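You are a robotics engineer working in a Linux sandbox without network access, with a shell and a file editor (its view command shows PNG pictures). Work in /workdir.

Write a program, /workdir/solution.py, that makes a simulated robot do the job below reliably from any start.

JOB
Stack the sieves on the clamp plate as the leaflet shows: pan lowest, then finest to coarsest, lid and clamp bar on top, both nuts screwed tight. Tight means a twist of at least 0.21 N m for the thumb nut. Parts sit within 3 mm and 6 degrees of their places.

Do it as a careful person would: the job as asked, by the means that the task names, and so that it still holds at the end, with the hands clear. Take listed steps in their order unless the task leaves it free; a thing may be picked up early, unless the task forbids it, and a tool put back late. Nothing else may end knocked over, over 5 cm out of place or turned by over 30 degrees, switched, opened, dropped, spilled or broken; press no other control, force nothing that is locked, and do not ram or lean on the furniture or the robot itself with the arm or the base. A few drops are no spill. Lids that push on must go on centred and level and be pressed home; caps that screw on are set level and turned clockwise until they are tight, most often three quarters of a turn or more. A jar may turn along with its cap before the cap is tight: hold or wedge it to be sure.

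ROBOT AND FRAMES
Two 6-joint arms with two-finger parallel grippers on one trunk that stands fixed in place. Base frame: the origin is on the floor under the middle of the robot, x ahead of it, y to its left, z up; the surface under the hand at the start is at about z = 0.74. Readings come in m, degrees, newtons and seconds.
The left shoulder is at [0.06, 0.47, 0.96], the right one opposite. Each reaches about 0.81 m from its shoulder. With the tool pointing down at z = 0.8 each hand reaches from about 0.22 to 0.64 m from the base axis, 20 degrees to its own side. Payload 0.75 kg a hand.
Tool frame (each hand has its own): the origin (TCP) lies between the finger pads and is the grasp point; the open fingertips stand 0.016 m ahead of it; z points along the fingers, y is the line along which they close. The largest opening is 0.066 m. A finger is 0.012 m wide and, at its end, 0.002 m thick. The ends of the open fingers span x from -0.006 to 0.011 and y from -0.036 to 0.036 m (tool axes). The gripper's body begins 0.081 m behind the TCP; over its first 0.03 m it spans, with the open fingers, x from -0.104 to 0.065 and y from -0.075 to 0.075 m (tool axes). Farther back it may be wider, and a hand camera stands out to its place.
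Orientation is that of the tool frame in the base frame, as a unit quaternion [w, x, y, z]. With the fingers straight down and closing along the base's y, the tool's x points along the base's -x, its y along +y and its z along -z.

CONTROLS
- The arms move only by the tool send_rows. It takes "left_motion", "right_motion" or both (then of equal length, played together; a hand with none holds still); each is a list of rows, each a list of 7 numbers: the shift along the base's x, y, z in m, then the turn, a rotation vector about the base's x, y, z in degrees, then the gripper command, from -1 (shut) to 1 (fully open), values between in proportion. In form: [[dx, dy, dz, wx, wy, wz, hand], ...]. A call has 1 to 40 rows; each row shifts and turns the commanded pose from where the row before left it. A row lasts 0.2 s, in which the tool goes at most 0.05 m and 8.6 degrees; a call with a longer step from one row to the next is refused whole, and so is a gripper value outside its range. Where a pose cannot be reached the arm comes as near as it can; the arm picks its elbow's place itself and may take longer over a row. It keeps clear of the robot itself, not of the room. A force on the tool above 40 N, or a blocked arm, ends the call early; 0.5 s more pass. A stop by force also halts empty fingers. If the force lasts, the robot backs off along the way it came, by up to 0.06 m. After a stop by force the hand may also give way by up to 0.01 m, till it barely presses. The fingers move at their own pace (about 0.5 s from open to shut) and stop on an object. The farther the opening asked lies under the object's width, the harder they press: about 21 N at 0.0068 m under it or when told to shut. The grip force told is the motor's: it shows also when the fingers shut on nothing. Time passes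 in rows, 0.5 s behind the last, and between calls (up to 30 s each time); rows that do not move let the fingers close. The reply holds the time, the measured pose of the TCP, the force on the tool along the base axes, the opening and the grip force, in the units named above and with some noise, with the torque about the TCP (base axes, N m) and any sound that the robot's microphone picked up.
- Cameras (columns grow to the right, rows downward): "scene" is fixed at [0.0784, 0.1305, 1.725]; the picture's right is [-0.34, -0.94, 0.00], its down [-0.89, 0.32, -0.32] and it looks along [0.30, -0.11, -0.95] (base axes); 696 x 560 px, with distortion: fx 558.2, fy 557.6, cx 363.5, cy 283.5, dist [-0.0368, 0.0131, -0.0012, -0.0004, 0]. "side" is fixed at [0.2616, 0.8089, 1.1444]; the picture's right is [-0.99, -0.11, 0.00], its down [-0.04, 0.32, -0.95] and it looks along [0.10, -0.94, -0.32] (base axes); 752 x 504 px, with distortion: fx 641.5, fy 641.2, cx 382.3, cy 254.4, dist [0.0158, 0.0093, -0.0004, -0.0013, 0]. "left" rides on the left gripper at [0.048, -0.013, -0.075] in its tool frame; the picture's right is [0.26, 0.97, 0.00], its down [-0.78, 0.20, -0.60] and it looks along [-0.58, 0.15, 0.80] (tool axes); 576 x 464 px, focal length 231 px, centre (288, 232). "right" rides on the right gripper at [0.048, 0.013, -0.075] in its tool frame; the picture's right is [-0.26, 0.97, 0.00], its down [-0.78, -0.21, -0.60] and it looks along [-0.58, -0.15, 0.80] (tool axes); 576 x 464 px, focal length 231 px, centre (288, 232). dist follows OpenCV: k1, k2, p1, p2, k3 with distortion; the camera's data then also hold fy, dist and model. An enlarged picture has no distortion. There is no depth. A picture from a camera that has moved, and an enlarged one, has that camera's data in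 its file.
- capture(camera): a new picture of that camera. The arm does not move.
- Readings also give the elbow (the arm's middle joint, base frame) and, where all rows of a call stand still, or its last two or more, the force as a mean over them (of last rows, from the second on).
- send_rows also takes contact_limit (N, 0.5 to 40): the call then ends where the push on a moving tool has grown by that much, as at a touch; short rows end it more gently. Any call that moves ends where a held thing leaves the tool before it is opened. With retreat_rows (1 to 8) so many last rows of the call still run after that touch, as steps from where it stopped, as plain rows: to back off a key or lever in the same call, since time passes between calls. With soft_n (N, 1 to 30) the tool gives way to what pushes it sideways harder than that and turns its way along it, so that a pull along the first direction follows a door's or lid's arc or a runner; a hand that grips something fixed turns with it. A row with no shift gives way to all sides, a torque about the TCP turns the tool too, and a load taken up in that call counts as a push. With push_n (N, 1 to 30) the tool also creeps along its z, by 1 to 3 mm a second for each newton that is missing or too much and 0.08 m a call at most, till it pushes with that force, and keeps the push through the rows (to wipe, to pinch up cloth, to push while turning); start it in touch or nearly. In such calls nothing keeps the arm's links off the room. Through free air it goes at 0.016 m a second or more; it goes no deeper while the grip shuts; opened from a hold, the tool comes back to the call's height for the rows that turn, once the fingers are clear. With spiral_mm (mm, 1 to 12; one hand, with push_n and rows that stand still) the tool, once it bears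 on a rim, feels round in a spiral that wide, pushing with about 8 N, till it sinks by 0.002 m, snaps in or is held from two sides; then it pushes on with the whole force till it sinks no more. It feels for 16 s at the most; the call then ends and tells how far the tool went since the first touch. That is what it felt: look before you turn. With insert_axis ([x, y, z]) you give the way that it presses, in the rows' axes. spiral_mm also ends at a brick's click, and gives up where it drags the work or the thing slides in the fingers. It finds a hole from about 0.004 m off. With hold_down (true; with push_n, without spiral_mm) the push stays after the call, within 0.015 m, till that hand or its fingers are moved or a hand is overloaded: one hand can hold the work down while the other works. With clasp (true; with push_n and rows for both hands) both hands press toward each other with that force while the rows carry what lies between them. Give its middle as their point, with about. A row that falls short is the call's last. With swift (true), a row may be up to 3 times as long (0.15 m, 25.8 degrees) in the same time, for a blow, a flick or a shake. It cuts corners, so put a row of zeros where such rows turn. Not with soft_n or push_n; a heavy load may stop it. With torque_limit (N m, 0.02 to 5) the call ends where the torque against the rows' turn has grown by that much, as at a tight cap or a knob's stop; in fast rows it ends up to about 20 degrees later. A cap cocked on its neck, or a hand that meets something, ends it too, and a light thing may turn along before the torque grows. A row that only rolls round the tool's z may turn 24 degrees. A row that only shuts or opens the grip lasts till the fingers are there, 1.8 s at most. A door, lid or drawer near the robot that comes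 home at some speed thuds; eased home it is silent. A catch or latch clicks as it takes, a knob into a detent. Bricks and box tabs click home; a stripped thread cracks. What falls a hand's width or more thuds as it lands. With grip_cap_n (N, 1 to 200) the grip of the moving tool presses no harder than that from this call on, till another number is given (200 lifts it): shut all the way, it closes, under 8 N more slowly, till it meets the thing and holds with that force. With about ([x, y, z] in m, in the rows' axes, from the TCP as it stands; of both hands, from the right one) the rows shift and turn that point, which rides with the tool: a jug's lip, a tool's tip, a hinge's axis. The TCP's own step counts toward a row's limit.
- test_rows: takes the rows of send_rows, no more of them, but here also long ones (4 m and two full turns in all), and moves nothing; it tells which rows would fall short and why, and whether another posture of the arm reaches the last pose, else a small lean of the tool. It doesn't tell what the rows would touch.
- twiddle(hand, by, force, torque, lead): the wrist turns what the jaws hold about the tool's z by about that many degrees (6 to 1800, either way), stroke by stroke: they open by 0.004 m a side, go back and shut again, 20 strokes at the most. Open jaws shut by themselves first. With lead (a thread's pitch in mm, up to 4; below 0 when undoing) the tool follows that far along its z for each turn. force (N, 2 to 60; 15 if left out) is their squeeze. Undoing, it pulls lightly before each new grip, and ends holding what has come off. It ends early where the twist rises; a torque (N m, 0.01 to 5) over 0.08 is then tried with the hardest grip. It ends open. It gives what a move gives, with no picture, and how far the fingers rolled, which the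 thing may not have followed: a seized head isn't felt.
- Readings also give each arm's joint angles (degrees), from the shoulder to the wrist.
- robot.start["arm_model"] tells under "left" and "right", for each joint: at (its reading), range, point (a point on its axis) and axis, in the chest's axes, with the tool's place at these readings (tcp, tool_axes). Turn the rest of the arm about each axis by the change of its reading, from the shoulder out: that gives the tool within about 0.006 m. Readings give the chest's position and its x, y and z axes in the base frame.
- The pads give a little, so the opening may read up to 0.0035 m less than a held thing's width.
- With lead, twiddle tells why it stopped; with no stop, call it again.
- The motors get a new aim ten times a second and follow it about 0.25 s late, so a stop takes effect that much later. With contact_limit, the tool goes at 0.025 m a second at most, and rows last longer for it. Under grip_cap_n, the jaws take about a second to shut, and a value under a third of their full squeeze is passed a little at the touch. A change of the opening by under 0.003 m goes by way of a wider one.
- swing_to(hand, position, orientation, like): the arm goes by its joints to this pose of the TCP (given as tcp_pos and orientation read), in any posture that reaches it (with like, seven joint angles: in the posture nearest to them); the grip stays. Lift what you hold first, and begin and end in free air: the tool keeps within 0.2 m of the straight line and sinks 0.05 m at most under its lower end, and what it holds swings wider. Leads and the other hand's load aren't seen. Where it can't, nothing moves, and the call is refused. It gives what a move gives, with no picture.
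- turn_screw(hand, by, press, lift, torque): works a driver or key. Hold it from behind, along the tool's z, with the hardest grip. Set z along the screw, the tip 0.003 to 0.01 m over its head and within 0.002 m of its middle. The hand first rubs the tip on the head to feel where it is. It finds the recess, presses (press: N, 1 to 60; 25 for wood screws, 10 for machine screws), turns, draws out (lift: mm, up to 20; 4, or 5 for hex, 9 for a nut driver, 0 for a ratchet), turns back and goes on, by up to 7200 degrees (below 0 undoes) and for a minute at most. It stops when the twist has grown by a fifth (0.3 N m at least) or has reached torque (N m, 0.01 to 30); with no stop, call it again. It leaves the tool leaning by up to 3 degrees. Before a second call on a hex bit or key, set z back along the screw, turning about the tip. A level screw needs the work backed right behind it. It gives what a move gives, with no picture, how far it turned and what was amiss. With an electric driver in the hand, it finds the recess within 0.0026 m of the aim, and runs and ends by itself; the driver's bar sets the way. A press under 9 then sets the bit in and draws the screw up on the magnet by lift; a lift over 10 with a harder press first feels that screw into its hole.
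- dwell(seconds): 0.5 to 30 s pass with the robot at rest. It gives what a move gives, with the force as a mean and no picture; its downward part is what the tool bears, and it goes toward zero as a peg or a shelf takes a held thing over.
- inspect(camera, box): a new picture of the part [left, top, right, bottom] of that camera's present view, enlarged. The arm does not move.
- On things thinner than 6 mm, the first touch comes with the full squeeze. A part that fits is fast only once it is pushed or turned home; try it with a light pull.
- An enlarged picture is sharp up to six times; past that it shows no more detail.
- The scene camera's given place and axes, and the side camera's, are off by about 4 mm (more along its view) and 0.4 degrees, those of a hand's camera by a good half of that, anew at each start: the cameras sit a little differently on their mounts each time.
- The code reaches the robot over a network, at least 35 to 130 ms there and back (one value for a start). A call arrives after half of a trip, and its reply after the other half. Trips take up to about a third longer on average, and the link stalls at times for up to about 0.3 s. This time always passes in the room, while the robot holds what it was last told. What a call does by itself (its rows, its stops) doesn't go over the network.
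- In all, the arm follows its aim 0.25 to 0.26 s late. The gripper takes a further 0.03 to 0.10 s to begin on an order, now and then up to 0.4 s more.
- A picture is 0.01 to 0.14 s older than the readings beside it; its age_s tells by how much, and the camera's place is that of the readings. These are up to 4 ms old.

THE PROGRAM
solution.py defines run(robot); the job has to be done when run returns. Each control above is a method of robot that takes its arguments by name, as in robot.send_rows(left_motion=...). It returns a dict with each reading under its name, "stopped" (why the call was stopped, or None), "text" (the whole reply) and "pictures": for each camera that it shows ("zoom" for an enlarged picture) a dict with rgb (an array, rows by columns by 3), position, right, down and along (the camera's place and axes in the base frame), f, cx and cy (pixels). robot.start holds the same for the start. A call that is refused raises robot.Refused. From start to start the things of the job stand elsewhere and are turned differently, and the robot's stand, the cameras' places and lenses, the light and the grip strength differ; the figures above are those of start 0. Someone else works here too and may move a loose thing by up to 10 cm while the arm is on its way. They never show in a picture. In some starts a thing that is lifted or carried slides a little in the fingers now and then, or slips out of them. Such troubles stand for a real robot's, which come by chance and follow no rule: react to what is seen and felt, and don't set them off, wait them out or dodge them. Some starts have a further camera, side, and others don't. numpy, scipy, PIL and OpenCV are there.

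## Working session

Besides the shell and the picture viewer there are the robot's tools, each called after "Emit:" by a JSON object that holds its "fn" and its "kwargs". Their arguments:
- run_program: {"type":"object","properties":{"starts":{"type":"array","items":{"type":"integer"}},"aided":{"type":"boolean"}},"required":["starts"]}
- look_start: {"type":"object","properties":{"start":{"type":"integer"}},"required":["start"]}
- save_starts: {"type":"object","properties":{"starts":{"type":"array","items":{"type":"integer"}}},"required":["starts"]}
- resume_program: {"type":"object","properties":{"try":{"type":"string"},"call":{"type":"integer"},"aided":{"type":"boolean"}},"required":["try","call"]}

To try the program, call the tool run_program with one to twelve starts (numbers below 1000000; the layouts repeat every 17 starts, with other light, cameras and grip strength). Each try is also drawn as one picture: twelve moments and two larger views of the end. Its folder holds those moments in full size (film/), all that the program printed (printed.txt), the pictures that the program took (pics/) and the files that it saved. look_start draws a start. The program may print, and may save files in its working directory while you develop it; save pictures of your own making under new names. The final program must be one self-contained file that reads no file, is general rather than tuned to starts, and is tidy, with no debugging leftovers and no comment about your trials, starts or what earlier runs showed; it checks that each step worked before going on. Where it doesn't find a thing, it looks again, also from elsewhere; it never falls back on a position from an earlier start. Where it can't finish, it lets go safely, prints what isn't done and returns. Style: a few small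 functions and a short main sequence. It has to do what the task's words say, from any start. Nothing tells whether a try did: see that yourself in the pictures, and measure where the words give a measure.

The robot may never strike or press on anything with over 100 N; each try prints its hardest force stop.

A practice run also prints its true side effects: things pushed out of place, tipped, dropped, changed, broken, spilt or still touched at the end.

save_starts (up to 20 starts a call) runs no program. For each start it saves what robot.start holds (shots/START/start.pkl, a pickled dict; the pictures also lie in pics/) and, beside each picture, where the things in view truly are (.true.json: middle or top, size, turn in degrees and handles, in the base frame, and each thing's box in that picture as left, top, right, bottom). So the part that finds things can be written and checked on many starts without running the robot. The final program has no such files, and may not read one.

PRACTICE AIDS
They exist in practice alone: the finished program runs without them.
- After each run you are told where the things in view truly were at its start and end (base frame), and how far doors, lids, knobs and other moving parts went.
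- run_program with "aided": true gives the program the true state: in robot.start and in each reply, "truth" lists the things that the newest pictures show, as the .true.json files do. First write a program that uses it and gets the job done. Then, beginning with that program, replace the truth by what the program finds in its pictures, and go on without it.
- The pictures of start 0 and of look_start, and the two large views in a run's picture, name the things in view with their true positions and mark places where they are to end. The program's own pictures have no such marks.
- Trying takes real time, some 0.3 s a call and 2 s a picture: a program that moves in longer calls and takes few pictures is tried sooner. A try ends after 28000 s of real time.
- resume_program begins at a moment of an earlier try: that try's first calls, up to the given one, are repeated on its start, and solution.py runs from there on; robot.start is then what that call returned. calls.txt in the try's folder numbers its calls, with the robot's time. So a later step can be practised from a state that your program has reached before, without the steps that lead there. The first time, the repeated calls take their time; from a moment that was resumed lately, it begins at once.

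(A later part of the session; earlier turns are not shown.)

```bash
cd /workdir; cat src/g_plan.py src/h_handle.py
```

```text
# ---------------------------------------------------------------- getting about

def exits(arm, bench, T):
    """Straight ways out from T: up, and also toward the shoulder, out from between the rods or to the arm's side."""
    home = (arm.shoulder - T)[:3, 3] * (1, 1, 0)
    ways = home / norm(home), -bench.stand[:3, 0], arm.side * bench.stand[:3, 1]
    sideways = [0 * UP] + [far * way for way in ways for far in (0.06, 0.11, 0.16)]
    return [line(T, pose(p=aside + lift * UP) @ T, 0.4) for aside in sideways for lift in (0, 0.02, 0.05, 0.1, 0.18)]


def route(arm, bench, start, target, gap):
    """The shortest of some ways that keep the hand and its load this far from everything, as three legs."""
    things, clutter = bench.obstacles(arm.part), (BOARD, shift(z=SIEVE_HEIGHT) @ bench.board)

    def clearance(path, *more):
        return arm.clearance(path, things + list(more), max(arm.width, arm.opening), loaded=True).min()

    def ways_out(T):
        least = min(gap, clearance(T) - 1.5 * MM)
        return [way for way in exits(arm, bench, T) if arm.leeway(way).min() > min(arm.leeway(T) - DEG, 0)
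                and clearance(way) > least and clearance(way[-1], clutter) > gap]

    def length(pair):
        return norm(np.diff([T[:3, 3] for T in (start, pair[0][-1], pair[1][-1], target)], axis=0), axis=1) @ (1.1, 1, 1.1)

    for out, back in sorted(itertools.product(ways_out(start), ways_out(target)), key=length):
        a, b = arm.joints(out[-1]), arm.joints(back[-1])
        arc = arm.tool(np.linspace(a, b, int(np.abs((b - a) / (1, 1, 1, 3, 2, 3)).max() / DEG) + 2))
        if clearance(arc, clutter) > gap:
            return [leg[::-3][::-1] for leg in (out, arc, np.r_[back[::-1], [target]])]
    return []


def go(arm, bench, target):
    """Takes a free way to target, if need be by way of the arm's parking place."""
    for gap, stops in itertools.product((0.014, 0.006), ([target], [arm.parking, target])):
        routes = [route(arm, bench, A, B, gap) for A, B in zip([arm.tool()] + stops, stops)]
        if all(routes):
            break
    else:
        raise Trouble(f"the {arm.name} arm finds no free way")
    for leg in itertools.chain(*routes):
        if (np.abs(step_to(arm.tool(), leg[-1])) > np.repeat((4 * MM, 2 * DEG), 3)).any():
            arm.follow(leg)


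def park(bench, but=None):
    """Takes the hands out of each other's way and out of the scene camera's view."""
    for arm in bench.arms:
        if arm is not but and norm((arm.tool() - arm.parking)[:3, 3]) > 0.05:
            go(arm, bench, arm.parking)


def travel(arm, bench, target):
    park(bench, but=arm)
    go(arm, bench, target)


# ---------------------------------------------------------------- learning where the hands truly are

def stand_screens(arm, bench, T):
    """What may hide the stand from a hand's camera with the tool at T."""
    return bench.things(arm.part)[1:] + ([(arm.part.shape, T @ arm.hold)] if arm.part else [])


def vagueness(arm, bench, view, T):
    """How unsure the tool's place stays after a picture like this one, taken of the stand with the tool at T."""
    camera = T @ arm.mount
    _, normal, J = Edges(view, inv(camera), [(STAND, bench.stand)], stand_screens(arm, bench, T)).project(inv(camera))
    J = np.einsum("ni,nij->nj", normal, J) @ into_camera(camera, T[:3, 3])
    return np.sqrt(np.trace(inv(J.T @ J + inv(spread(3, 0.3)))[:3, :3]))


def sight(arm, bench, view):
    """Learns from the stand in a hand's picture where that hand truly is. False if the stand is amiss in it."""
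    J, screens = arm.error_effect(arm.q), stand_screens(arm, bench, arm.tool())
    cov = 2 * J @ arm.error_cov @ J.T + 12 * J[:, 12:] @ SAG @ J[:, 12:].T
    found = fit(view, inv(view.T), cov, [(STAND, bench.stand)], screens)
    before = arm.tool()  #DBG
    if found.score > 0.35:
        arm.learn(found)
    show(view, found.T, [(STAND, bench.stand)], screens, f"sight {found.score:.2f} n{found.count} {mmdeg(step_to(before, arm.tool()))} vague {vagueness(arm, bench, view, arm.tool()) / MM:.2f} sag {mmdeg(arm.sag)}")  #DBG
    return found.score > 0.35


def take_bearings(arm, bench):
    """Sights the stand from where the hand is or, if too little of it shows there, from close by."""
    view, here = arm.picture(), arm.tool()
    if vagueness(arm, bench, view, here) < 1.1 * MM and sight(arm, bench, view):
        return
    poses = np.array([shift(x, y, z) @ here for x in (-0.03, 0, 0.03) for y in (-0.03, 0, 0.03) for z in (0.005, 0.03)])
    gaps = arm.clearance(poses, bench.obstacles(arm.part), arm.width, loaded=True)
    poses = poses[(arm.leeway(poses) > 3 * DEG) & (gaps > 0.014)]
    go(arm, bench, min(poses, key=lambda T: vagueness(arm, bench, view, T), default=here))
    view = arm.picture()
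    if vagueness(arm, bench, view, arm.tool()) < 1.6 * MM and not sight(arm, bench, view):
        raise Trouble("the clamp plate isn't where it was")
    go(arm, bench, here)


def find_mount(arm, view):
    """Fits the open fingers, which tells where the hand's camera truly sits."""
    fingers = Shape([], [], list(both_fingers(FINGER_EDGES, arm.width).reshape(-1, 2, 3)), [])
    view.blocked[:], view.maps = 0, {}
    return fit(view, inv(arm.given_mount), spread(3, 0.05), [(fingers, np.eye(4))])


def lookouts(arm, bench):
    """Poses, well clear of everything, from which the hand's camera has the plate and the rods in view."""
    rng, middle = np.random.default_rng(0), bench.stand[:3, 3]
    heading = bearing(middle - arm.shoulder[:3, 3])
    poses = np.array([hand_at(middle + rng.uniform((-0.2, 0, 0.09), (-0.04, 0.2, 0.26)) * (1, arm.side, 1),
                              heading + rng.uniform(-0.9, 0.9), rng.uniform(0.1, 0.9)) for _ in range(1500)])
    poses = poses[(arm.leeway(poses) > 8 * DEG) & (arm.clearance(poses, bench.obstacles(), WIDEST) > 0.05)]
    marks = apply(bench.stand, list(itertools.product((-0.04, 0.04), (-ROD_Y, ROD_Y), (0, 0.02, 0.1))))
    view = arm.picture()
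    seen = np.array([view.shows(apply(inv(T @ arm.mount), marks), 25).mean() for T in poses])
    return poses[np.argsort(-seen, kind="stable")[:60]]


def calibrate(arm, bench):
    """Looks at the stand from those poses where the hand's true pose is least known."""
    poses, mounts = list(lookouts(arm, bench)), []
    for count in range(18):
        doubts = [np.linalg.det(J @ arm.error_cov @ J.T + spread(0.5, 0.1))
                  for J in (arm.error_effect(arm.joints(T)) for T in poses)]
        travel(arm, bench, poses.pop(np.argmax(doubts) if arm.sightings else 0))
        view = arm.picture()
        sight(arm, bench, view)
        mounts.append(find_mount(arm, view))
        log("mount", round(mounts[-1].score, 2), mmdeg(step_to(arm.given_mount, inv(mounts[-1].T))))  #DBG
        arm.mount = inv(max(mounts, key=lambda found: found.merit).T)
        if count == 4:
            del arm.sightings[:-3]  # The first fits began from rough guesses.
        if len(arm.sightings) >= 8:
            return
    raise Trouble(f"the {arm.name} hand's camera doesn't find the plate")


def search(bench, part):
    """Looks with the hands' cameras, from several places, for a part that the scene camera didn't show."""
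    for arm in bench.arms:
        for T in [arm.parking, *lookouts(arm, bench)[::15]]:
            travel(arm, bench, T)
            spot_parts(bench, arm.picture, [other for other in bench.parts if other.T is None])
            if part.T is not None:
                return
    part.T = bench.stand @ part.seat  # The last place to look: it may have fallen onto the stack.
# ---------------------------------------------------------------- choosing how to take hold

HOVER = 0.026


@dataclass
class Grasp:
    """The tool's pose in a part's frame, and the opening to come and go with."""
    T: np.ndarray
    opening: float


def grasps(shape):
    """Sieves are wider than the hand opens and are pinched by their wall; the lid is taken by its knob."""
    for lean in np.arange(10, 61, 5) * DEG:
        if shape.hollow:
            for y in (RIM - WALL / 2, WALL / 2 - RIM):
                yield Grasp(hand_at((0.005 * np.tan(lean), y, SIEVE_HEIGHT - 0.0105 * np.cos(lean)), 0, lean), 0.016)
        for z, width in {LID: [(0.018, 0.018)], BAR: [(0.003, 0.036), (0.007, 0.036)], NUT: [(0.011, 0.03)]}.get(shape, ()):
            yield Grasp(turn("z", np.pi / 2) @ hand_at((0.002 * np.sin(lean), 0, z), 0, lean), width + 0.015)


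def present_grasp(arm):
    return Grasp(inv(arm.hold), next(grasps(arm.part.shape)).opening)


def stances(arm, bench, part, T, grasp):
    """The tool's poses round the part at T, and the room that the joints and the hand have at each: 1 is ample."""
    poses = T @ turn("z", np.arange(0, 360, 180 if part.shape is BAR else 5) * DEG) @ grasp.T
    room = np.minimum(arm.leeway(poses), arm.leeway(shift(z=HOVER) @ poses)) / (10 * DEG)
    for lift in (0.004, HOVER):
        gaps = arm.clearance(shift(z=lift) @ poses[room > 0], bench.obstacles(part), grasp.opening)
        room[room > 0] = np.minimum(room[room > 0], gaps / 0.008)
    return poses, np.minimum(room, 1)


def best_stance(arm, bench, part, T, grasp, like=None):
    """The merit of the easiest of these poses, which is below zero if there is none, and that pose."""
    poses, room = stances(arm, bench, part, T, grasp)
    q = arm.joints(poses)
    if like is None:
        strain = np.abs(q) @ (0, 0, 0, 0.1, 0, 0.08) + np.maximum(STEADY_ELBOW - q[:, 2], 0)
    else:
        strain = norm(q - arm.joints(like), axis=1)
    return best(zip(np.where(room > 0.1, 1 + room - np.tanh(strain), -1), poses))


def stance(arm, bench, part, T, grasp, like=None):
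    merit, T = best_stance(arm, bench, part, T, grasp, like)
    if merit < 0:
        raise Trouble(f"the {arm.name} hand has no room with the {part.name}")
    return T


def best_grasp(bench, part, *places):
    """The merit of the arm and the grasp that serve best for the part at all these places, and those two."""
    def merit(arm, grasp):
        ease, upright = min(best_stance(arm, bench, part, T, grasp)[0] for T in places), -grasp.T[2, 2]
        shallow = part.shape.hollow and upright < 0.55
        return (ease + 0.3 * (upright - shallow)) * 0.85 ** part.slips.count(arm.name)

    return best((merit(arm, grasp), arm, grasp) for arm in bench.arms for grasp in grasps(part.shape))


def free_spots(bench, part, near):
    """Places on the board with room for the part, the nearest to a point first."""
    things = [(BAR_RESTS, bench.board)] + bench.things(part)
    spots = [bench.board @ shift(x, y) for x in np.linspace(-0.11, 0.1, 12) for y in np.linspace(-0.26, 0.26, 27)]
    spots = [T for T in spots if distance(apply(T, hull(part.shape)), things).min() > 0.014]
    return [bench.board @ BAR_HOME] * (part.shape is BAR) + sorted(spots, key=lambda T: norm(T[:3, 3] - near))


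# ---------------------------------------------------------------- picking and placing

def look_at(arm, bench, part, doubt):
    view = arm.close_up(part.shape, part.T)
    score, part.T = locate(view, part.shape, part.T, doubt, bench.things(part))
    if score < 0.35:
        part.T, part.placed = None, False
        raise Trouble(f"the {part.name} isn't where it was")
    return view


def check_band(bench, part, view):
    colours = band_colours(view, part.T)
    other = max(bench.parts, key=lambda other: colours.get(other.name, -1))
    if colours and other is not part:
        part.T, other.T = (None, other.T) if other.placed else (other.T, part.T)
        raise Trouble(f"this is the {other.name}, not the {part.name}")


def holds(arm):
    """Whether the fingers are still about as far apart as the part that they took is wide."""
    return arm.width > max(present_grasp(arm).opening - 0.021, 0.6 * MM)


def check_hold(arm):
    """Finds how the part lies in the fingers; it may have swung about the pads."""
    view = arm.close_up(arm.part.shape, arm.tool() @ arm.hold)
    for swing in (0, -20, 20, -40, 40) if holds(arm) else ():
        guess = arm.tool() @ pose(p=TIPS) @ turn("y", swing * DEG) @ pose(p=-TIPS) @ arm.hold
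        score, T = locate(view, arm.part.shape, guess, (3, 5))
        if score > 0.4:
            arm.hold = inv(arm.tool()) @ T
            return
    raise Trouble(f"the {arm.part.name} isn't in the fingers as it should be")


def rise(arm, free):
    """Raises the hand a little, and tells whether it came."""
    T = shift(z=HOVER) @ arm.tool()
    with contextlib.suppress(Trouble):
        arm.move(T, free=free)
    return (T - arm.tool())[2, 3] < 0.6 * HOVER


def release(arm):
    grasp, arm.part.T, arm.part = present_grasp(arm), arm.tool() @ arm.hold, None
    arm.grip(grasp.opening)
    rise(arm, free=True)


def lift(arm):
    """Lifts the held part a little, and lets go of it if it is stuck."""
    part = arm.part
    if not rise(arm, free=False) and holds(arm):
        release(arm)
        raise Trouble(f"the {part.name} is stuck")


def pick(arm, bench, part, grasp):
    arm.opening = grasp.opening
    T = stance(arm, bench, part, part.T, grasp)
    travel(arm, bench, shift(z=0.05) @ T @ shift(z=-0.01))
    view = look_at(arm, bench, part, (6, 6))
    if part.shape.hollow:
        check_band(bench, part, view)
    T = stance(arm, bench, part, part.T, grasp, like=T)
    arm.move(pose(p=HOVER * part.T[:3, 2]) @ T)
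    look_at(arm, bench, part, (3, 3))
    T = stance(arm, bench, part, part.T, grasp, like=T)
    arm.settle(pose(p=0.7 * HOVER * part.T[:3, 2]) @ T, within=2 * MM)
    arm.settle(T, within=0.9 * MM)
    log("at grasp", mmdeg(step_to(T, arm.tool())))  #DBG
    arm.grip(0)
    log("shut", mmdeg(step_to(T, arm.tool())), arm.width, arm.reply[arm.name + "_finger_force"])  #DBG
    hold = inv(arm.tool()) @ part.T
    arm.part, arm.hold = part, hold
    lift(arm)
    check_hold(arm)
    log("slid", mmdeg(apply(inv(arm.hold), TIPS) - apply(inv(hold), TIPS)))  #DBG
    if apply(inv(arm.hold) - inv(hold), TIPS)[2] > 6 * MM:
        lower(arm, part.T[:3, 3], 0.009)
        release(arm)
        raise Trouble(f"the {part.name} has slid to the fingers' ends")


def lower(arm, spot, depth):
    """Lowers the held part gently, going down only while it is centred. Tells whether it has sunk into its seat."""
    point, push, heights = arm.hold[:3, 3], np.zeros(3), [np.inf] * 5
    for _ in range(20 + int(depth / (3 * MM))):
        off = apply(arm.tool(), point) - spot
        log("down", mmdeg(off))  #DBG
        heights.append(off[2])
        landed = off[2] < MM or heights[-3] - 0.5 * MM < off[2] < min(0.55 * depth, 4 * MM)
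        if landed or np.ptp(heights[-6:]) < 0.7 * MM:
            break
        centred = norm(off[:2]) < 1.3 * MM or off[2] < depth - MM
        aim = spot + (min(off[2], depth + 4 * MM) - 3 * MM * centred) * UP
        push[2] *= centred or off[2] > depth + 2 * MM
        arm.nudge(point, aim + push, free=False)
        push = np.clip(push + 0.4 * (aim - apply(arm.tool(), point)), -3 * MM, 3 * MM)
    return off[2] < 0.55 * depth


def set_down(arm, bench, spots):
    """Leaves the held part at the first of these spots that the arm reaches with it."""
    for spot in spots:
        merit, T = best_stance(arm, bench, arm.part, spot, present_grasp(arm))
        if merit > 0:
            travel(arm, bench, shift(z=HOVER) @ T)
            arm.move(shift(z=0.012) @ T)
            lower(arm, spot[:3, 3], 0.009)
            return release(arm)
    raise Trouble(f"there is no place to set the {arm.part.name} down")


def seat(arm, bench):
    """Brings the held part into its seat. Where it catches on the rim, tries again a little to the side."""
    part, T = arm.part, None
    for aside in np.array([(0, 0), (0, -1.4), (0, 1.4), (-1.4, 0), (1.4, 0)]) * MM:
        T = stance(arm, bench, part, bench.stand @ part.seat, present_grasp(arm), like=T)
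        goal = T @ arm.hold
        if "DROP" in globals(): drop_test(arm, bench, shift(z=part.depth + 0.016) @ T)  #DBG
        travel(arm, bench, shift(z=part.depth + 0.016) @ T)
        part.T = goal
        if part.shape is not BAR:
            take_bearings(arm, bench)
        check_hold(arm)
        spot = shift(*aside) @ goal
        arm.settle(shift(z=part.depth + 0.005) @ spot @ inv(arm.hold), MM, arm.hold[:3, 3])
        log("above", mmdeg(step_to(spot, arm.tool() @ arm.hold)))  #DBG
        if lower(arm, spot[:3, 3], part.depth):
            return
        stalled(arm, bench)  #DBG
        lift(arm)
    raise Trouble(f"the {part.name} doesn't go into its seat")


def fetch(bench, part):
    """Picks the part up so that it can be seated; if no hand can do both, one brings it nearer first."""
    if part.T is None:
        search(bench, part)
    goal = bench.stand @ part.seat
    merit, arm, grasp = best_grasp(bench, part, part.T, goal)
    log("==", part.name, round(merit, 2), arm.name, round(180 - tilt(grasp.T) / DEG))  #DBG
    if merit < 1.6:
        ways = [(min(best_grasp(bench, part, spot, T)[0] for T in (part.T, goal)), spot)
                for spot in free_spots(bench, part, bench.trunk[:3, 3])[:36:3]]
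        better, spot = best(ways + [(merit + 0.2, None)])
        log("relay", better, spot)  #DBG
        if spot is not None and better > 0:
            _, arm, grasp = best_grasp(bench, part, part.T, spot)
            pick(arm, bench, part, grasp)
            set_down(arm, bench, free_spots(bench, part, spot[:3, 3]))
            merit, arm, grasp = best_grasp(bench, part, part.T, goal)
    if merit < 0:
        raise Trouble(f"no hand can bring the {part.name} to its seat")
    if part.shape is BAR:  # Once it is held, the bar hides the rods.
        arm.opening = WIDEST
        travel(arm, bench, shift(z=part.depth + 0.016) @ stance(arm, bench, part, goal, grasp))
        take_bearings(arm, bench)
    pick(arm, bench, part, grasp)
    return arm


def sits(bench, part):
    """Whether the part, as last seen, is in its seat. A nut may be farther down its rod."""
    off = (part.T - bench.stand @ part.seat)[:3, 3]
    log("left", mmdeg(off), round(tilt(part.T) / DEG, 1))  #DBG
    high, askew = (3.2 * MM, 3.5 * DEG) if part.shape.hollow else (2.5 * MM, 6 * DEG)
    return norm(off[:2]) < 3.5 * MM and -0.01 < off[2] < high and tilt(part.T) < askew


def place(bench, part):
    """Puts a part on the stand and sees that it sits there. A nut gets its first turn."""
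    arm = fetch(bench, part)
    seat(arm, bench)
    if part.shape is NUT:
        start_thread(arm, bench)
    release(arm)
    look_at(arm, bench, part, (2, 3))
    part.placed = sits(bench, part)
    if not part.placed:
        raise Trouble(f"the {part.name} doesn't sit properly")
```

```bash
cd /workdir; cat src/i_nuts.py src/j_main.py; cat dbg.py partial.py drop.py
```

```text
# ---------------------------------------------------------------- the nuts

TWISTS = (0.22, 0.28, 0.34)  # The first of these is tight; the others add a margin where the grip allows it.
LIGHT_GRIP, NUT_OPENING = 9, 0.045


def widest_stroke(arm, bench, nut, grasp):
    """The tool's poses in the nut's frame, 5 degrees apart, in the widest easy clockwise stroke round it."""
    T = level(bench.stand @ nut.seat, bench.stand[2, 3] + NUT_SEAT + 0.002)
    poses, room = stances(arm, bench, nut, T, grasp)
    room[arm.joints(poses)[:, 2] < STEADY_ELBOW - 7 * DEG] = 0
    order = np.roll(np.arange(len(room)), -room.argmin())[::-1]
    runs = [list(run) for ample, run in itertools.groupby(order, lambda i: room[i] > 0.3) if ample]
    stroke = poses[max(runs, key=len, default=[])]
    while len(stroke) > 27 or len(stroke) > 16 and arm.leeway(stroke[[0, -1]]).min() < 14 * DEG:
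        stroke = stroke[1:] if arm.leeway(stroke[0]) < arm.leeway(stroke[-1]) else stroke[:-1]
    return pose(p=-T[:3, 3]) @ stroke


def start_thread(arm, bench):
    """Turns the nut that the hand has set on its rod as far as the arm easily can, pressing lightly."""
    T = level(arm.tool() @ arm.hold, (bench.stand @ arm.part.seat)[2, 3] - 2 * MM)
    path = T @ turn("z", -np.arange(5, 95, 5) * DEG) @ inv(arm.hold)
    leeway = np.minimum(arm.leeway(path), arm.leeway(shift(z=HOVER) @ path))
    easy = (leeway > 6 * DEG) & (arm.clearance(path, bench.obstacles(arm.part), NUT_OPENING) > 0)
    count = max(np.cumprod(easy).sum(), 1)
    log("start thread", count * 5)  #DBG
    arm.part.gap = ROD_TOP - NUT_ENTRY - NUT_SEAT - PITCH * count / 72
    with contextlib.suppress(Trouble):
        arm.follow(path[:count], free=False)


def reach_nut(bench, nut):
    """Brings the open hand that turns this nut best round it. Gives that arm and its stroke."""
    strokes = [(arm, widest_stroke(arm, bench, nut, grasp)) for arm in bench.arms for grasp in grasps(NUT)]
    _, arm, stroke = best((len(s) and len(s) - 40 * s[0, 2, 2], arm, s) for arm, s in strokes)
    log("stroke", arm.name, len(stroke), len(stroke) and 180 - tilt(stroke[0]) / DEG)  #DBG
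    if len(stroke) < 4:
        raise Trouble(f"no hand has room to turn the {nut.name}")
    arm.opening = NUT_OPENING
    travel(arm, bench, pose(p=nut.T[:3, 3] + HOVER * UP) @ stroke[len(stroke) // 2])
    take_bearings(arm, bench)
    look_at(arm, bench, nut, (3, 2))
    arm.settle(pose(p=nut.T[:3, 3]) @ stroke[len(stroke) // 2], within=2 * MM)
    return arm, stroke


def nut_gap(arm, bench, nut):
    """How far above its place on the level bar the hand's camera shows the nut."""
    look_at(arm, bench, nut, (2, 2))
    log("gap", mmdeg(nut.T[:3, 3] - apply(bench.stand, (0, nut.seat[1, 3], NUT_SEAT))), "counted %.1f" % (nut.gap / MM))  #DBG
    return nut.T[2, 3] - bench.stand[2, 3] - NUT_SEAT


def turn_nut(arm, nut, stroke, force, twist):
    """One stroke: back round the nut, grip, turn and let go. Tells whether the nut withstood the twist."""
    path = pose(p=nut.T[:3, 3]) @ stroke
    here = norm(path[:, :3, :3] - arm.tool()[:3, :3], axis=(1, 2)).argmin()
    arm.follow(path[:here + 1:3][::-1])
    arm.trim(path[0], 2.5 * MM)
    try:
        arm.grip(0, force)
        if arm.width < 1.7 * NUT_RADIUS:
            raise Trouble(f"the {nut.name} isn't between the fingers")
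        arm.follow(path[:0:-3][::-1] if force == LIGHT_GRIP else path[1:], free=False, torque_limit=twist)
        return False
    except Trouble as stop:
        if not any(word in str(stop) for word in ("torque", "left the tool")):
            raise
        return "torque" in str(stop)
    finally:
        arm.grip(NUT_OPENING)


def run_down(bench, nut):
    """Spins a nut down till it is a millimetre above the bar, and no farther: alone it would tip the bar.

    The turns tell its height best; the camera tells if it stays behind them.
    """
    arm, stroke = reach_nut(bench, nut)
    lead, misjudged = PITCH * (len(stroke) - 1) / 72, nut_gap(arm, bench, nut) - nut.gap
    for count in range(1, int(10 * MM / lead)):
        turn_nut(arm, nut, stroke, LIGHT_GRIP, TWISTS[0])
        nut.T, nut.gap = shift(z=-lead) @ nut.T, nut.gap - lead
        if count % 3 == 0:
            nut.gap = max(nut.gap, nut_gap(arm, bench, nut) - misjudged - MM)
        if nut.gap < MM + lead / 2:
            return
    if nut.gap > 5 * MM:
        nut.placed, nut.gap = False, 0
    raise Trouble(f"the {nut.name} doesn't run down its rod")


def tighten(bench, nut, twists):
    """Turns a nut in short, firm strokes against ever higher twists."""
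    put_on(bench, nut)
    arm, stroke = reach_nut(bench, nut)
    if "PARTIAL" in globals(): return turn_nut(arm, nut, stroke, LIGHT_GRIP, TWISTS[0]), nut_gap(arm, bench, nut)  #DBG
    stroke = stroke[max(len(stroke) // 2 - 6, 0):][:12]
    withstood, spare = 0, 180 // len(stroke)
    while spare and withstood < len(twists):
        log("twist", twists[withstood])  #DBG
        firm = turn_nut(arm, nut, stroke, 200, twists[withstood])
        withstood, spare, gap = withstood + firm, 4 if firm else spare - 1, nut_gap(arm, bench, nut)
    if abs(gap) > 4 * MM or not withstood:
        raise Trouble(f"the {nut.name} isn't tight on the bar")
# ---------------------------------------------------------------- the job

def get_ready(bench):
    """Clears the scene camera's view, finds the things and learns where the hands truly are."""
    if bench.board is None:
        for arm in bench.arms:
            arm.move(arm.parking, pace=1.5)
        survey(bench)
    for arm in bench.arms:
        calibrate(arm, bench)


def clear_hands(bench):
    """Sets down what a hand still holds, and takes both hands away."""
    for arm in bench.arms:
        if arm.part and holds(arm):
            lift(arm)
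            set_down(arm, bench, free_spots(bench, arm.part, arm.tool()[:3, 3]))
        elif arm.part:
            arm.part.slips.append(arm.name)
            arm.grip(present_grasp(arm).opening)
            arm.part = None
    park(bench)


def attempt(bench, step, *args):
    """Looks whether the stand has shifted and does a step; where that goes wrong, looks at everything and tries again."""
    for tries in range(10):
        if tries > 5: break  #DBG
        try:
            if bench.board is not None:
                clear_hands(bench)
                (survey if tries else find_stand)(bench)
            return step(bench, *args)
        except (Trouble, bench.robot.Refused) as trouble:
            print("Setback:", trouble)
            log("TROUBLE", trouble, tb())  #DBG
    raise Trouble("too many setbacks")


def put_on(bench, part):
    if not part.placed:
        place(bench, part)
    if "PARTIAL" in globals(): return  #DBG
    if part.gap > 1.5 * MM:
        run_down(bench, part)


def run(robot):
    robot = Spy(robot)  #DBG
    bench = Bench(robot)
    bench = resumed(robot, bench)  #DBG
    steps = [("finding the kit", get_ready)]
    steps += [(f"putting on the {part.name}", put_on, part) for part in bench.parts]
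    first, second = bench.parts[-2:]
    steps += [(f"snugging the {second.name}", tighten, second, TWISTS[:1])]
    if "PARTIAL" in globals(): steps.pop()  #DBG
    steps += [(f"tightening the {nut.name}", tighten, nut, TWISTS) for nut in (first, second)]
    steps = steps[-bench.__dict__.get("left", 99):]  #DBG
    try:
        while steps:
            save(bench, len(steps), steps[0][0])  #DBG
            attempt(bench, *steps[0][1:])
            steps.pop(0)
    except Trouble:
        print("Not done:", ", ".join(step[0] for step in steps))
    with contextlib.suppress(Trouble):
        if bench.board is not None:
            attempt(bench, clear_hands)
    final(bench)  #DBG
import time as _time, pickle, os
np.set_printoptions(suppress=True,linewidth=200,precision=2)
_n=[0]
def mmdeg(s): return '[%s]'%' '.join('%.1f'%x for x in np.array(s)/np.r_[[MM]*3,[DEG]*3][:len(s)])
def log(*a):
    with open('log.txt','a') as f: print('%.0f'%_time.process_time(),*a,file=f)
def show(view,T,things,screens,text,s=1.3):
    im=(255*(view.rgb/255)**.7).astype(np.uint8)[:,:,::-1].copy()
    im=cv2.resize(im,None,fx=s,fy=s,interpolation=cv2.INTER_CUBIC)
    if things:
      e=Edges(view,T,things,screens)
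      if len(e.points):
        px,n,J=e.project(T); o,w,_=e.match(T,1.0)
        for p,k in zip(px,w*np.exp(-.5*o**2)): cv2.circle(im,tuple(int(round(((x+.5)*s-.5)*8)) for x in p),8,((0,255,0) if k>.4 else (0,0,255)),-1,cv2.LINE_AA,3)
    if view.T[2,3]<1.4 and abs(view.T[1,3])<.7: im=im[::-1,::-1].copy()
    _n[0]+=1; cv2.putText(im,text,(4,im.shape[0]-8),0,.6,(0,255,255),2); cv2.imwrite('d%03d.jpg'%_n[0],im,[1,80]); log('d%03d'%_n[0],text)
def truth_bench(bench,truth):
    nuts=['left nut','right nut']
    for t in truth:
        n=t['name'];c=np.array(t['centre']);c[2]-=t['size'][2]/2
        if 'board' in n or 'leaf' in n or 'plate' in n: continue
        if 'bar' in n: bench.stand=shift(c[0]+.125,c[1],.768);bench.board=bench.stand@shift(-.03,0,-.018)
        n={'sieve pan':'pan','sieve lid':'lid'}.get(n,n)
        if 'nut' in n: n=nuts.pop()
        [p for p in bench.parts if p.name==n][0].T=shift(*c)
def tb():
    import traceback,sys
    return '>'.join(f.name for f in traceback.extract_tb(sys.exc_info()[2]))
def save(bench,left,what):
    f='state%d.pkl'%bench.robot.n;log('#####',f,what,'t=',getattr(bench.robot,'__dict__').get('last',{}).get('time_s'),_time.strftime('%H:%M:%S'))
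    pickle.dump(dict(n=bench.robot.n,left=left,stand=bench.stand,board=bench.board,camera_error=bench.camera_error,trunk=bench.trunk,parts=[(p.T,p.placed) for p in bench.parts],arms=[{k:v for k,v in a.__dict__.items() if k not in('robot','part','lens','reply')} for a in bench.arms]),open(f,'wb'))
def resumed(robot,b):
    if 'STATE' not in globals(): return b
    d=pickle.loads(STATE);robot.n=d['n']
    for k in ('left','stand','board','camera_error','trunk'): setattr(b,k,d[k])
    for p,(T,x) in zip(b.parts,d['parts']): p.T,p.placed=T,x
    for a,x in zip(b.arms,d['arms']): a.__dict__.update(x)
    return b
def final(bench):
    save(bench,0,'end')
    if bench.stand is not None:
        for c in ('scene','side'):
            try: v=photograph(bench.robot,c);cv2.imwrite('end_%s.jpg'%c,photograph(bench.robot,c,v.box(apply(bench.stand,(0,0,.1)),.13)).rgb[:,:,::-1])
            except bench.robot.Refused: pass
            log('FINAL',c,[(t['name'],t['centre'],t.get('tilt')) for t in _truth.get('now') or [] if 'centre' in t])
class Spy:
    def __init__(s,r): 
        s.r=r;s.n=0;s.start=dict(r.start);s.Refused=r.Refused
        if 'STATE' in globals():
            p=dict(f=231,cx=288,cy=232,right=[1,0,0],down=[0,1,0],along=[0,0,1],position=[0,0,0],rgb=np.zeros((464,576,3),np.uint8))
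            s.start.update({'pictures':dict(left=p,right=p),'chest position':[0,0,.96],'arm_model':{k:dict(point=[0,[.06,y,0]]) for k,y in(('left',.47),('right',-.47))}})
    def __getattr__(s,k):
        def call(**kw):
            s.n+=1;o=getattr(s.r,k)(**kw);s.last=o
            if o.get('pictures'): _truth['now']=o.get('truth')
            x=[l for l in o['text'].split('\n') if not l.startswith(('left_','right_','time_s','chest','left joints allow','right joints allow'))]
            if x and k not in('capture','inspect'): log('TEXT',s.n,x)
            return o
        return call
def trace(a,q0,qt):
    f=lambda x:' '.join('%.2f'%v for v in x)
    with open('trace.txt','a') as o: print(a.name[0],f(qt/DEG),'|',f((qt-q0)/DEG),'|',f((a.q-qt)/DEG),'|',f(step_to(links(qt)[-1],links(a.q)[-1])[:3]/MM),'|',f(a.bias/np.repeat((MM,DEG),3)),file=o)
_truth={}
def versus(shape,T):
    h={id(SIEVE):.032,id(PAN):.032,id(LID):.028,id(BAR):.008,id(NUT):.017}.get(id(shape))
    if not h or not _truth.get('now'): return ''
    c=apply(T,(0,0,h/2));t=min(_truth['now'],key=lambda t:norm(c-t['centre']) if 'centre' in t else 9)
    return ' ERR %s %s tilt %.1f/%s'%(t['name'][:6],mmdeg(c-t['centre']),tilt(T)/DEG,t.get('tilt'))
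def stalled(arm,bench):
    if not _truth.get('now'): return
    v=arm.picture();locate(v,arm.part.shape,arm.tool()@arm.hold,(2,3))
    log('stalled',[(t['name'],t['centre'],t['tilt']) for t in _truth['now'] if 'centre' in t and norm(np.array(t['centre'][:2])-bench.stand[:2,3])<.08],bench.stand[:3,3].round(4).tolist())
    for c in ('side',):
        try: v=photograph(bench.robot,c);cv2.imwrite('stall%d.jpg'%_n[0],photograph(bench.robot,c,v.box((arm.tool()@arm.hold)[:3,3],.1)).rgb[:,:,::-1])
        except bench.robot.Refused: pass
PARTIAL=1
DROP=0.6
_dropped=set()
def drop_test(arm,bench,target):
    if arm.part.name in _dropped: return
    _dropped.add(arm.part.name)
    rng=np.random.default_rng(int(abs(bench.stand[0,3])*1e9)+len(_dropped))
    if rng.random()>DROP: return
    park(bench,but=arm)
    legs=route(arm,bench,arm.tool(),target,0.014)
    if not legs: return
    path=np.concatenate(legs)
    if len(path)<4: return
    k=rng.integers(3,len(path)+1);o=arm.opening
    arm.follow(path[:k-2]); log('DROPPING',arm.part.name,k,len(path),(arm.tool()@arm.hold)[:3,3].round(3).tolist())
    arm.opening=arm.width+0.004
    try: arm.follow(path[k-2:k])
    finally: arm.grip(0)
    bench.picture()
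    log('LANDED',[(t['name'],np.round(np.array(t['centre'])-bench.stand[:3,3],3).tolist(),t.get('tilt')) for t in _truth.get('now') or [] if 'centre' in t and (arm.part.name in t['name'] or 'nut' in arm.part.name and 'nut' in t['name'])])
    raise Trouble('test drop')
```

```bash
cd /workdir; head -70 runs/044_start167/log.txt | cut -c1-260
```

```text
1 ##### state0.pkl finding the kit t= None 01:47:45
3 d001 locate 0.78 n365 [0.1 -0.1 4.8 0.2 -0.6 0.1]
4 stand moved 0.0
5 d002 locate 0.70 n447 [-0.9 2.7 -2.1 0.1 -0.4 -0.0] ERR coarse [4.2 0.6 -2.1] tilt 0.4/0
5 band 252 [0.   0.   0.   0.   0.97] -0.68118286
6 d003 locate 0.72 n414 [-0.4 3.6 -2.2 0.8 -0.1 0.0] ERR medium [4.0 0.8 -2.2] tilt 0.8/0
6 band 282 [0. 0. 1. 0. 0.] 42.382023
7 d004 locate 0.29 n408 [2.3 -0.5 0.7 -0.6 -1.6 -0.0] ERR sieve  [4.1 -6.6 2.7] tilt 1.7/0
7 d005 locate 0.25 n355 [-0.5 -1.1 0.1 0.1 -0.8 -0.0] ERR sieve  [1.6 -7.4 2.1] tilt 0.8/0
7 d006 locate 0.83 n173 [-0.2 -0.1 -1.2 0.2 -0.4 -0.0] ERR sieve  [4.1 0.6 -1.2] tilt 0.4/0
8 d007 locate 0.79 n428 [0.7 -0.9 -1.4 -0.2 -0.7 -0.0] ERR finest [4.0 1.0 -1.4] tilt 0.7/0
8 band 270 [0.97 0.   0.   0.   0.  ] 224.81024
9 d008 locate 0.72 n408 [-0.1 -2.5 -2.4 -0.1 -0.5 0.0] ERR fine s [4.2 1.6 -2.4] tilt 0.6/0
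9 band 288 [0.   0.23 0.   0.   0.  ] 137.2568
9 d009 locate 0.76 n406 [1.6 -2.0 -0.1 0.5 -11.0 0.0] ERR coarse [3.6 0.6 -6.4] tilt 11.0/10
10 d010 locate 0.77 n406 [-5.4 -1.9 0.0 0.2 1.8 0.1] ERR coarse [3.7 0.7 -5.5] tilt 11.2/10
10 band 300 [0.   0.   0.   0.77 0.  ] 20.103443
10 d011 locate 0.67 n495 [-1.9 -0.4 -1.0 0.1 -0.0 0.0] ERR sieve  [4.2 1.2 -1.0] tilt 0.1/0
10 band 150 [0. 0. 0. 0. 0.] None
11 d012 locate 0.79 n268 [-0.3 -0.2 -0.6 -0.5 1.2 -0.0] ERR clamp  [4.2 0.6 -0.6] tilt 1.3/0
12 d013 locate 0.68 n105 [0.2 -0.1 -0.3 0.2 0.3 -0.0] ERR thumb  [3.7 1.0 0.2] tilt 0.3/0
13 d014 locate 0.57 n102 [-0.6 -1.1 -1.7 0.5 -0.4 0.0] ERR thumb  [4.1 1.7 -1.2] tilt 0.7/0
13 d015 locate 0.59 n101 [-0.8 -5.0 -1.7 -13.5 0.1 0.0] ERR thumb  [4.0 2.2 -0.5] tilt 2.5/0
13 d016 locate 0.44 n105 [-0.9 -6.2 -0.1 -22.1 -0.4 -0.3] ERR thumb  [3.8 4.3 2.9] tilt 10.0/0
13 d017 locate 0.30 n109 [-1.3 -7.9 -0.9 -10.6 2.4 2.6] ERR thumb  [4.0 2.4 3.3] tilt 36.5/0
13 spotted [('pan', [0.465, -0.151, 0.749]), ('finest sieve', [0.625, -0.228, 0.749]), ('fine sieve', [0.453, -0.359, 0.738]), ('medium sieve', [0.457, 0.26, 0.748]), ('coarse sieve', [0.343, -0.128, 0.741]), ('coarsest sieve', [0.441, 0.152, 0.748]), ('lid', 
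14 d018 sight 0.75 n234 [5.8 -2.0 5.3 -0.8 1.5 1.8] vague 0.99 sag [-0.0 0.0 -0.0 0.0 0.0 -0.0]
15 mount 0.95 [-2.9 -0.8 1.7 0.0 -0.0 -0.0]
16 d019 sight 0.80 n199 [-2.5 2.8 -1.9 0.0 0.4 -0.6] vague 1.34 sag [0.0 -0.1 0.1 0.0 0.0 -0.0]
16 mount 0.98 [-2.9 -0.8 1.8 0.0 -0.0 -0.0]
17 d020 sight 0.75 n168 [0.9 0.3 0.6 0.0 -0.1 -0.1] vague 1.73 sag [0.0 0.1 0.0 -0.0 0.0 0.0]
17 mount 0.87 [-2.9 -0.8 1.7 0.0 -0.0 -0.0]
18 d021 sight 0.80 n251 [-0.1 -0.7 -0.6 0.1 0.1 -0.1] vague 1.01 sag [0.0 -0.1 0.2 -0.0 0.0 0.0]
18 mount 0.88 [-2.9 -0.8 1.6 0.0 -0.0 -0.0]
19 d022 sight 0.76 n242 [0.7 0.0 -0.4 -0.1 0.1 -0.0] vague 0.80 sag [0.1 0.1 0.1 0.0 0.0 -0.0]
19 mount 0.9 [-2.9 -0.8 1.6 0.0 -0.0 -0.0]
20 d023 sight 0.81 n229 [-0.8 0.7 -0.7 0.1 -0.1 -0.1] vague 1.27 sag [0.1 0.1 -0.2 -0.0 0.0 -0.0]
20 mount 0.96 [-2.9 -0.8 1.8 0.0 -0.0 -0.0]
21 d024 sight 0.79 n184 [0.1 0.1 -0.2 -0.2 -0.0 0.1] vague 0.97 sag [0.1 0.0 -0.0 0.0 -0.0 -0.0]
21 mount 0.9 [-2.9 -0.8 1.7 0.0 -0.0 -0.0]
22 d025 sight 0.79 n209 [-0.0 -0.0 0.1 0.0 0.0 0.0] vague 1.33 sag [0.0 0.0 -0.1 -0.0 -0.0 -0.0]
23 mount 0.98 [-2.9 -0.8 1.8 0.0 -0.0 -0.0]
23 d026 sight 0.77 n206 [-0.0 0.1 -0.4 0.0 -0.1 -0.0] vague 1.12 sag [0.1 0.0 0.1 -0.0 0.0 -0.0]
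24 mount 0.95 [-2.9 -0.8 1.7 0.0 -0.0 -0.0]
24 d027 sight 0.78 n186 [-0.0 -0.1 0.0 -0.1 -0.0 -0.0] vague 1.33 sag [-0.0 -0.0 0.1 0.0 -0.0 -0.0]
24 mount 0.97 [-2.9 -0.8 1.8 0.0 -0.0 -0.0]
26 d028 sight 0.73 n179 [-1.8 -5.1 1.2 -2.1 -3.6 3.2] vague 1.67 sag [0.0 -0.0 0.0 0.0 -0.0 -0.0]
26 mount 0.93 [3.5 -0.5 -2.9 0.0 0.0 0.0]
27 d029 sight 0.74 n196 [0.0 3.7 -3.4 -0.6 0.8 1.2] vague 1.44 sag [-0.0 -0.0 0.0 -0.0 0.0 -0.0]
27 mount 0.97 [3.5 -0.5 -2.8 0.0 0.0 -0.0]
28 d030 sight 0.72 n246 [0.8 1.0 -1.9 0.1 -0.1 0.2] vague 0.77 sag [0.0 -0.1 0.2 0.0 0.0 -0.0]
28 mount 0.91 [3.5 -0.5 -3.0 0.0 0.0 0.0]
29 d031 sight 0.70 n216 [-0.9 0.7 -0.5 -0.2 0.1 -0.1] vague 1.21 sag [0.1 0.1 0.1 0.0 0.0 -0.0]
29 mount 0.85 [3.5 -0.5 -3.1 0.0 0.0 0.0]
30 d032 sight 0.75 n212 [1.7 1.3 0.9 0.0 -0.2 -0.4] vague 1.32 sag [-0.2 -0.2 0.1 0.0 -0.0 -0.0]
30 mount 0.97 [3.5 -0.5 -2.7 0.0 0.0 0.0]
31 d033 sight 0.73 n197 [-0.2 0.6 0.4 -0.3 0.0 -0.1] vague 0.89 sag [-0.1 0.0 -0.1 0.0 0.0 -0.0]
31 mount 0.93 [3.5 -0.4 -3.0 0.0 0.0 0.0]
32 d034 sight 0.73 n193 [0.1 -0.2 -0.2 0.1 -0.0 -0.0] vague 1.58 sag [0.0 -0.1 -0.0 0.0 -0.0 0.0]
32 mount 0.96 [3.5 -0.5 -2.8 0.0 0.0 0.0]
33 d035 sight 0.72 n222 [-0.2 0.1 -0.3 0.0 0.1 -0.1] vague 1.08 sag [0.1 -0.0 0.1 -0.0 0.0 0.0]
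33 mount 0.93 [3.5 -0.5 -3.0 0.0 0.0 0.0]
34 d036 sight 0.74 n227 [0.2 0.4 0.1 0.0 -0.0 0.1] vague 1.02 sag [-0.1 0.2 0.0 -0.0 -0.0 -0.0]
34 mount 0.88 [3.5 -0.5 -2.9 0.0 0.0 0.0]
35 d037 sight 0.75 n204 [0.2 -0.1 -0.1 0.0 -0.0 -0.0] vague 1.37 sag [-0.0 0.0 0.1 -0.0 -0.0 0.0]
35 mount 0.96 [3.5 -0.5 -2.7 0.0 0.0 0.0]
35 ##### state64.pkl putting on the pan t= None 01:55:25
36 d038 locate 0.78 n366 [-0.0 -0.0 0.0 0.2 -0.6 -0.0]
36 stand moved 0.011440309862625724
37 == pan 1.97 right 45
```

```bash
cd /workdir; sed -n 70,125p runs/044_start167/log.txt | cut -c1-420; sed -n 60,100p runs/044_start167/calls.txt | cut -c1-200; cat runs/044_start167/printed.txt | cut -c1-300
```

```text
37 == pan 1.97 right 45
37 d039 locate 0.69 n260 [-0.9 -0.2 0.5 0.7 1.0 0.0] ERR sieve  [3.6 0.8 -0.5] tilt 1.3/0
37 band 270 [0. 0. 0. 0. 0.] None
38 d040 locate 0.67 n289 [-0.0 -0.2 0.3 -0.6 -0.3 0.0] ERR sieve  [3.5 0.8 -0.2] tilt 0.7/0
38 at grasp [0.2 0.1 -0.9 -0.1 0.0 -0.0]
38 shut [0.3 -0.1 -0.7 0.0 -0.0 -0.1] 0.0033 33.0
38 d041 locate 0.64 n169 [-4.6 4.2 1.0 5.4 5.2 -0.1] ERR sieve  [3.2 0.3 -0.9] tilt 8.2/8
38 slid [2.5 -2.1 -0.4]
39 HALT the right arm fell short [42.3, 52.6, 0.0, 60.0, -8.8, 32.5, 19.7] [-5.8, -20.0, 2.4]
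39 TROUBLE the right arm fell short attempt>put_on>place>seat>travel>go>follow>halt
39 HALT the right arm fell short [54.4, 51.2, 0.0, 52.6, -5.2, 39.5, 16.1] [2.8, 3.6, 0.1]
39 TROUBLE the pan is stuck attempt>clear_hands>lift
39 d042 locate 0.24 n412 [13.8 22.9 0.0 0.0 -0.3 3.2]
41 d043 locate 0.73 n375 [0.7 0.1 -0.0 0.2 -0.5 -1.4]
41 stand moved 59.46551303148145
42 d044 locate 0.69 n448 [-0.9 2.8 -2.0 0.1 -0.1 0.0] ERR coarse [4.2 0.7 -2.0] tilt 0.2/0
42 band 246 [0.   0.   0.   0.   0.98] -0.70051575
42 d045 locate 0.73 n413 [-0.3 3.5 -2.1 0.5 -1.0 -0.0] ERR medium [3.9 0.9 -2.1] tilt 1.1/0
42 band 290 [0. 0. 1. 0. 0.] 42.37906
43 d046 locate 0.29 n413 [2.4 -0.2 0.3 -0.3 -1.8 0.0] ERR sieve  [4.2 -6.4 2.3] tilt 1.8/0
43 d047 locate 0.26 n356 [-0.7 -0.8 -0.1 0.3 -0.4 0.0] ERR sieve  [1.5 -7.1 1.9] tilt 0.5/0
43 d048 locate 0.83 n173 [-0.3 0.0 -1.1 0.2 -0.3 0.0] ERR sieve  [4.1 0.7 -1.1] tilt 0.4/0
44 d049 locate 0.44 n431 [1.9 -3.4 0.2 -0.2 0.3 -0.0] ERR sieve  [8.3 -5.5 -10.8] tilt 0.4/21
44 d050 locate 0.45 n342 [1.9 -3.4 0.1 -0.4 0.2 -0.0] ERR sieve  [8.4 -5.4 -10.9] tilt 0.4/21
44 d051 locate 0.31 n151 [-0.1 0.5 -0.1 0.1 -0.0 0.0] ERR sieve  [9.0 -2.2 -13.1] tilt 0.1/21
44 d052 locate 0.79 n429 [0.7 -0.7 -1.4 -0.2 -0.7 -0.0] ERR finest [4.0 1.2 -1.4] tilt 0.7/0
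44 band 270 [0.96 0.   0.   0.   0.  ] 224.77356
45 d053 locate 0.77 n404 [1.5 -2.0 -0.6 0.6 -10.9 -0.0] ERR coarse [3.6 0.6 -6.9] tilt 10.9/10
45 d054 locate 0.77 n406 [-5.6 -1.9 -1.0 0.5 2.0 0.1] ERR coarse [3.6 0.6 -6.5] tilt 11.0/10
45 band 300 [0.   0.   0.   0.78 0.  ] 19.790573
46 d055 locate 0.72 n408 [-0.1 -2.5 -2.4 -0.1 -0.5 -0.0] ERR fine s [4.2 1.6 -2.4] tilt 0.6/0
46 band 289 [0.   0.22 0.   0.   0.  ] 137.03293
47 d056 locate 0.03 n402 [-2.8 1.9 0.1 -0.0 0.2 -0.0] ERR coarse [-187.7 -100.0 -5.9] tilt 0.2/10
47 d057 locate 0.03 n348 [-3.0 -0.7 0.1 0.0 0.1 0.0] ERR coarse [-187.9 -102.7 -5.9] tilt 0.1/10
47 d058 locate 0.04 n173 [-4.6 -1.1 0.2 0.0 -0.1 -0.0] ERR coarse [-197.1 -107.6 -7.8] tilt 0.1/10
48 d059 locate 0.13 n418 [-0.5 0.9 0.1 -0.2 0.3 -0.0] ERR coarse [-134.9 104.4 -5.9] tilt 0.3/10
48 d060 locate 0.11 n357 [0.0 1.1 0.1 -0.0 -0.1 -0.0] ERR coarse [-134.5 104.6 -5.9] tilt 0.1/10
48 d061 locate 0.10 n174 [-1.4 -4.3 0.0 0.0 -0.0 -0.0] ERR coarse [-142.3 99.5 -8.0] tilt 0.0/10
49 d062 locate 0.79 n268 [-0.2 -0.1 -0.5 -0.7 1.2 -0.0] ERR clamp  [4.3 0.7 -0.5] tilt 1.4/0
49 d063 locate 0.68 n105 [0.3 -0.0 -0.2 0.1 0.2 -0.0] ERR thumb  [3.8 1.1 0.3] tilt 0.2/0
50 d064 locate 0.57 n102 [-0.7 -0.6 -0.7 1.1 -0.4 -0.0] ERR thumb  [4.0 2.1 -0.2] tilt 1.2/0
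50 d065 locate 0.59 n102 [-0.7 -4.7 -1.1 -12.9 -0.5 -0.2] ERR thumb  [4.0 2.4 0.0] tilt 3.2/0
50 d066 locate 0.44 n105 [-1.0 -5.7 1.0 -21.4 -0.5 -0.3] ERR thumb  [3.7 4.7 3.9] tilt 10.6/0
50 d067 locate 0.31 n108 [-0.6 -7.2 0.6 -9.6 -0.5 -0.5] ERR thumb  [4.1 3.0 4.8] tilt 37.4/0
50 spotted [('pan', [0.584, -0.057, 0.789]), ('finest sieve', [0.625, -0.228, 0.749]), ('fine sieve', [0.453, -0.359, 0.738]), ('medium sieve', [0.457, 0.26, 0.748]), ('coarse sieve', [0.343, -0.128, 0.739]), ('coarsest sieve', [0.441, 0.152, 0.748]), ('lid', [0.559, 0.256, 0.749]), ('clamp bar', [0.416, 0.006, 0.759]), ('left nut', [0.602, -0.121, 0.75]), ('right nut', [0.541, -0.334, 0.74])]
50 == pan 1.81 right 50
51 d068 locate 0.23 n250 [0.3 0.6 -0.7 1.5 1.0 -0.1] ERR sieve  [13.1 4.0 27.7] tilt 2.5/21
51 TROUBLE the pan isn't where it was attempt>put_on>place>fetch>pick>look_at
52 d069 locate 0.73 n375 [0.0 0.0 -0.0 0.2 -0.5 0.0]
52 stand moved 0.09303070953185424
53 d070 locate 0.69 n448 [-0.9 2.7 -1.7 0.4 -0.4 -0.0] ERR coarse [4.2 0.6 -1.7] tilt 0.6/0
53 band 247 [0.   0.   0.   0.   0.94] -0.6566467
53 d071 locate 0.74 n414 [-0.3 3.5 -1.8 0.7 -0.5 -0.0] ERR medium [4.0 0.7 -1.8] tilt 0.8/0
53 band 288 [0. 0. 1. 0. 0.] 42.34879
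54 d072 locate 0.29 n411 [2.2 -0.5 1.0 -0.6 -1.6 0.0] ERR sieve  [4.1 -6.5 2.9] tilt 1.7/0
54 d073 locate 0.27 n355 [-0.6 -0.9 -0.0 0.2 -0.6 0.0] ERR sieve  [1.6 -7.2 2.0] tilt 0.7/0
60 145.9 s capture
61 152.1 s send_rows
62 152.2 s capture
63 158.3 s send_rows
64 158.4 s capture
65 166.6 s send_rows
66 167.7 s send_rows
67 167.8 s capture
68 167.9 s inspect
69 175.6 s send_rows
70 176.8 s send_rows
71 176.8 s capture
72 178.8 s send_rows
73 178.9 s capture
74 180.5 s send_rows
75 181.7 s send_rows
76 183.1 s send_rows
77 184.2 s send_rows
78 185.4 s send_rows
79 186.6 s send_rows
80 187.8 s send_rows
81 189.4 s send_rows
82 189.4 s capture
83 192.6 s send_rows
84 197.8 s send_rows
85 200.4 s send_rows
86 202.2 s send_rows
87 203.3 s send_rows
88 205.1 s send_rows
89 207.3 s send_rows
90 213.7 s send_rows
91 215.0 s send_rows
92 215.1 s capture
93 215.2 s inspect
94 216.3 s inspect
95 217.0 s capture
96 217.3 s inspect
97 218.2 s inspect
98 218.8 s inspect
99 219.7 s inspect
100 220.6 s inspect
Setback: the right arm fell short
Setback: the pan is stuck
Setback: the pan isn't where it was
Setback: no hand can bring the pan to its seat
Setback: no hand can bring the pan to its seat
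Setback: no hand can bring the pan to its seat
Not done: putting on the pan, putting on the finest sieve, putting on the fine sieve, putting on the medium sieve, putting on the coarse sieve, putting on the coarsest sieve, putting on the lid, putting on the clamp bar, putting on the left nut, putting on the right nut, tightening the left nut, tig
```

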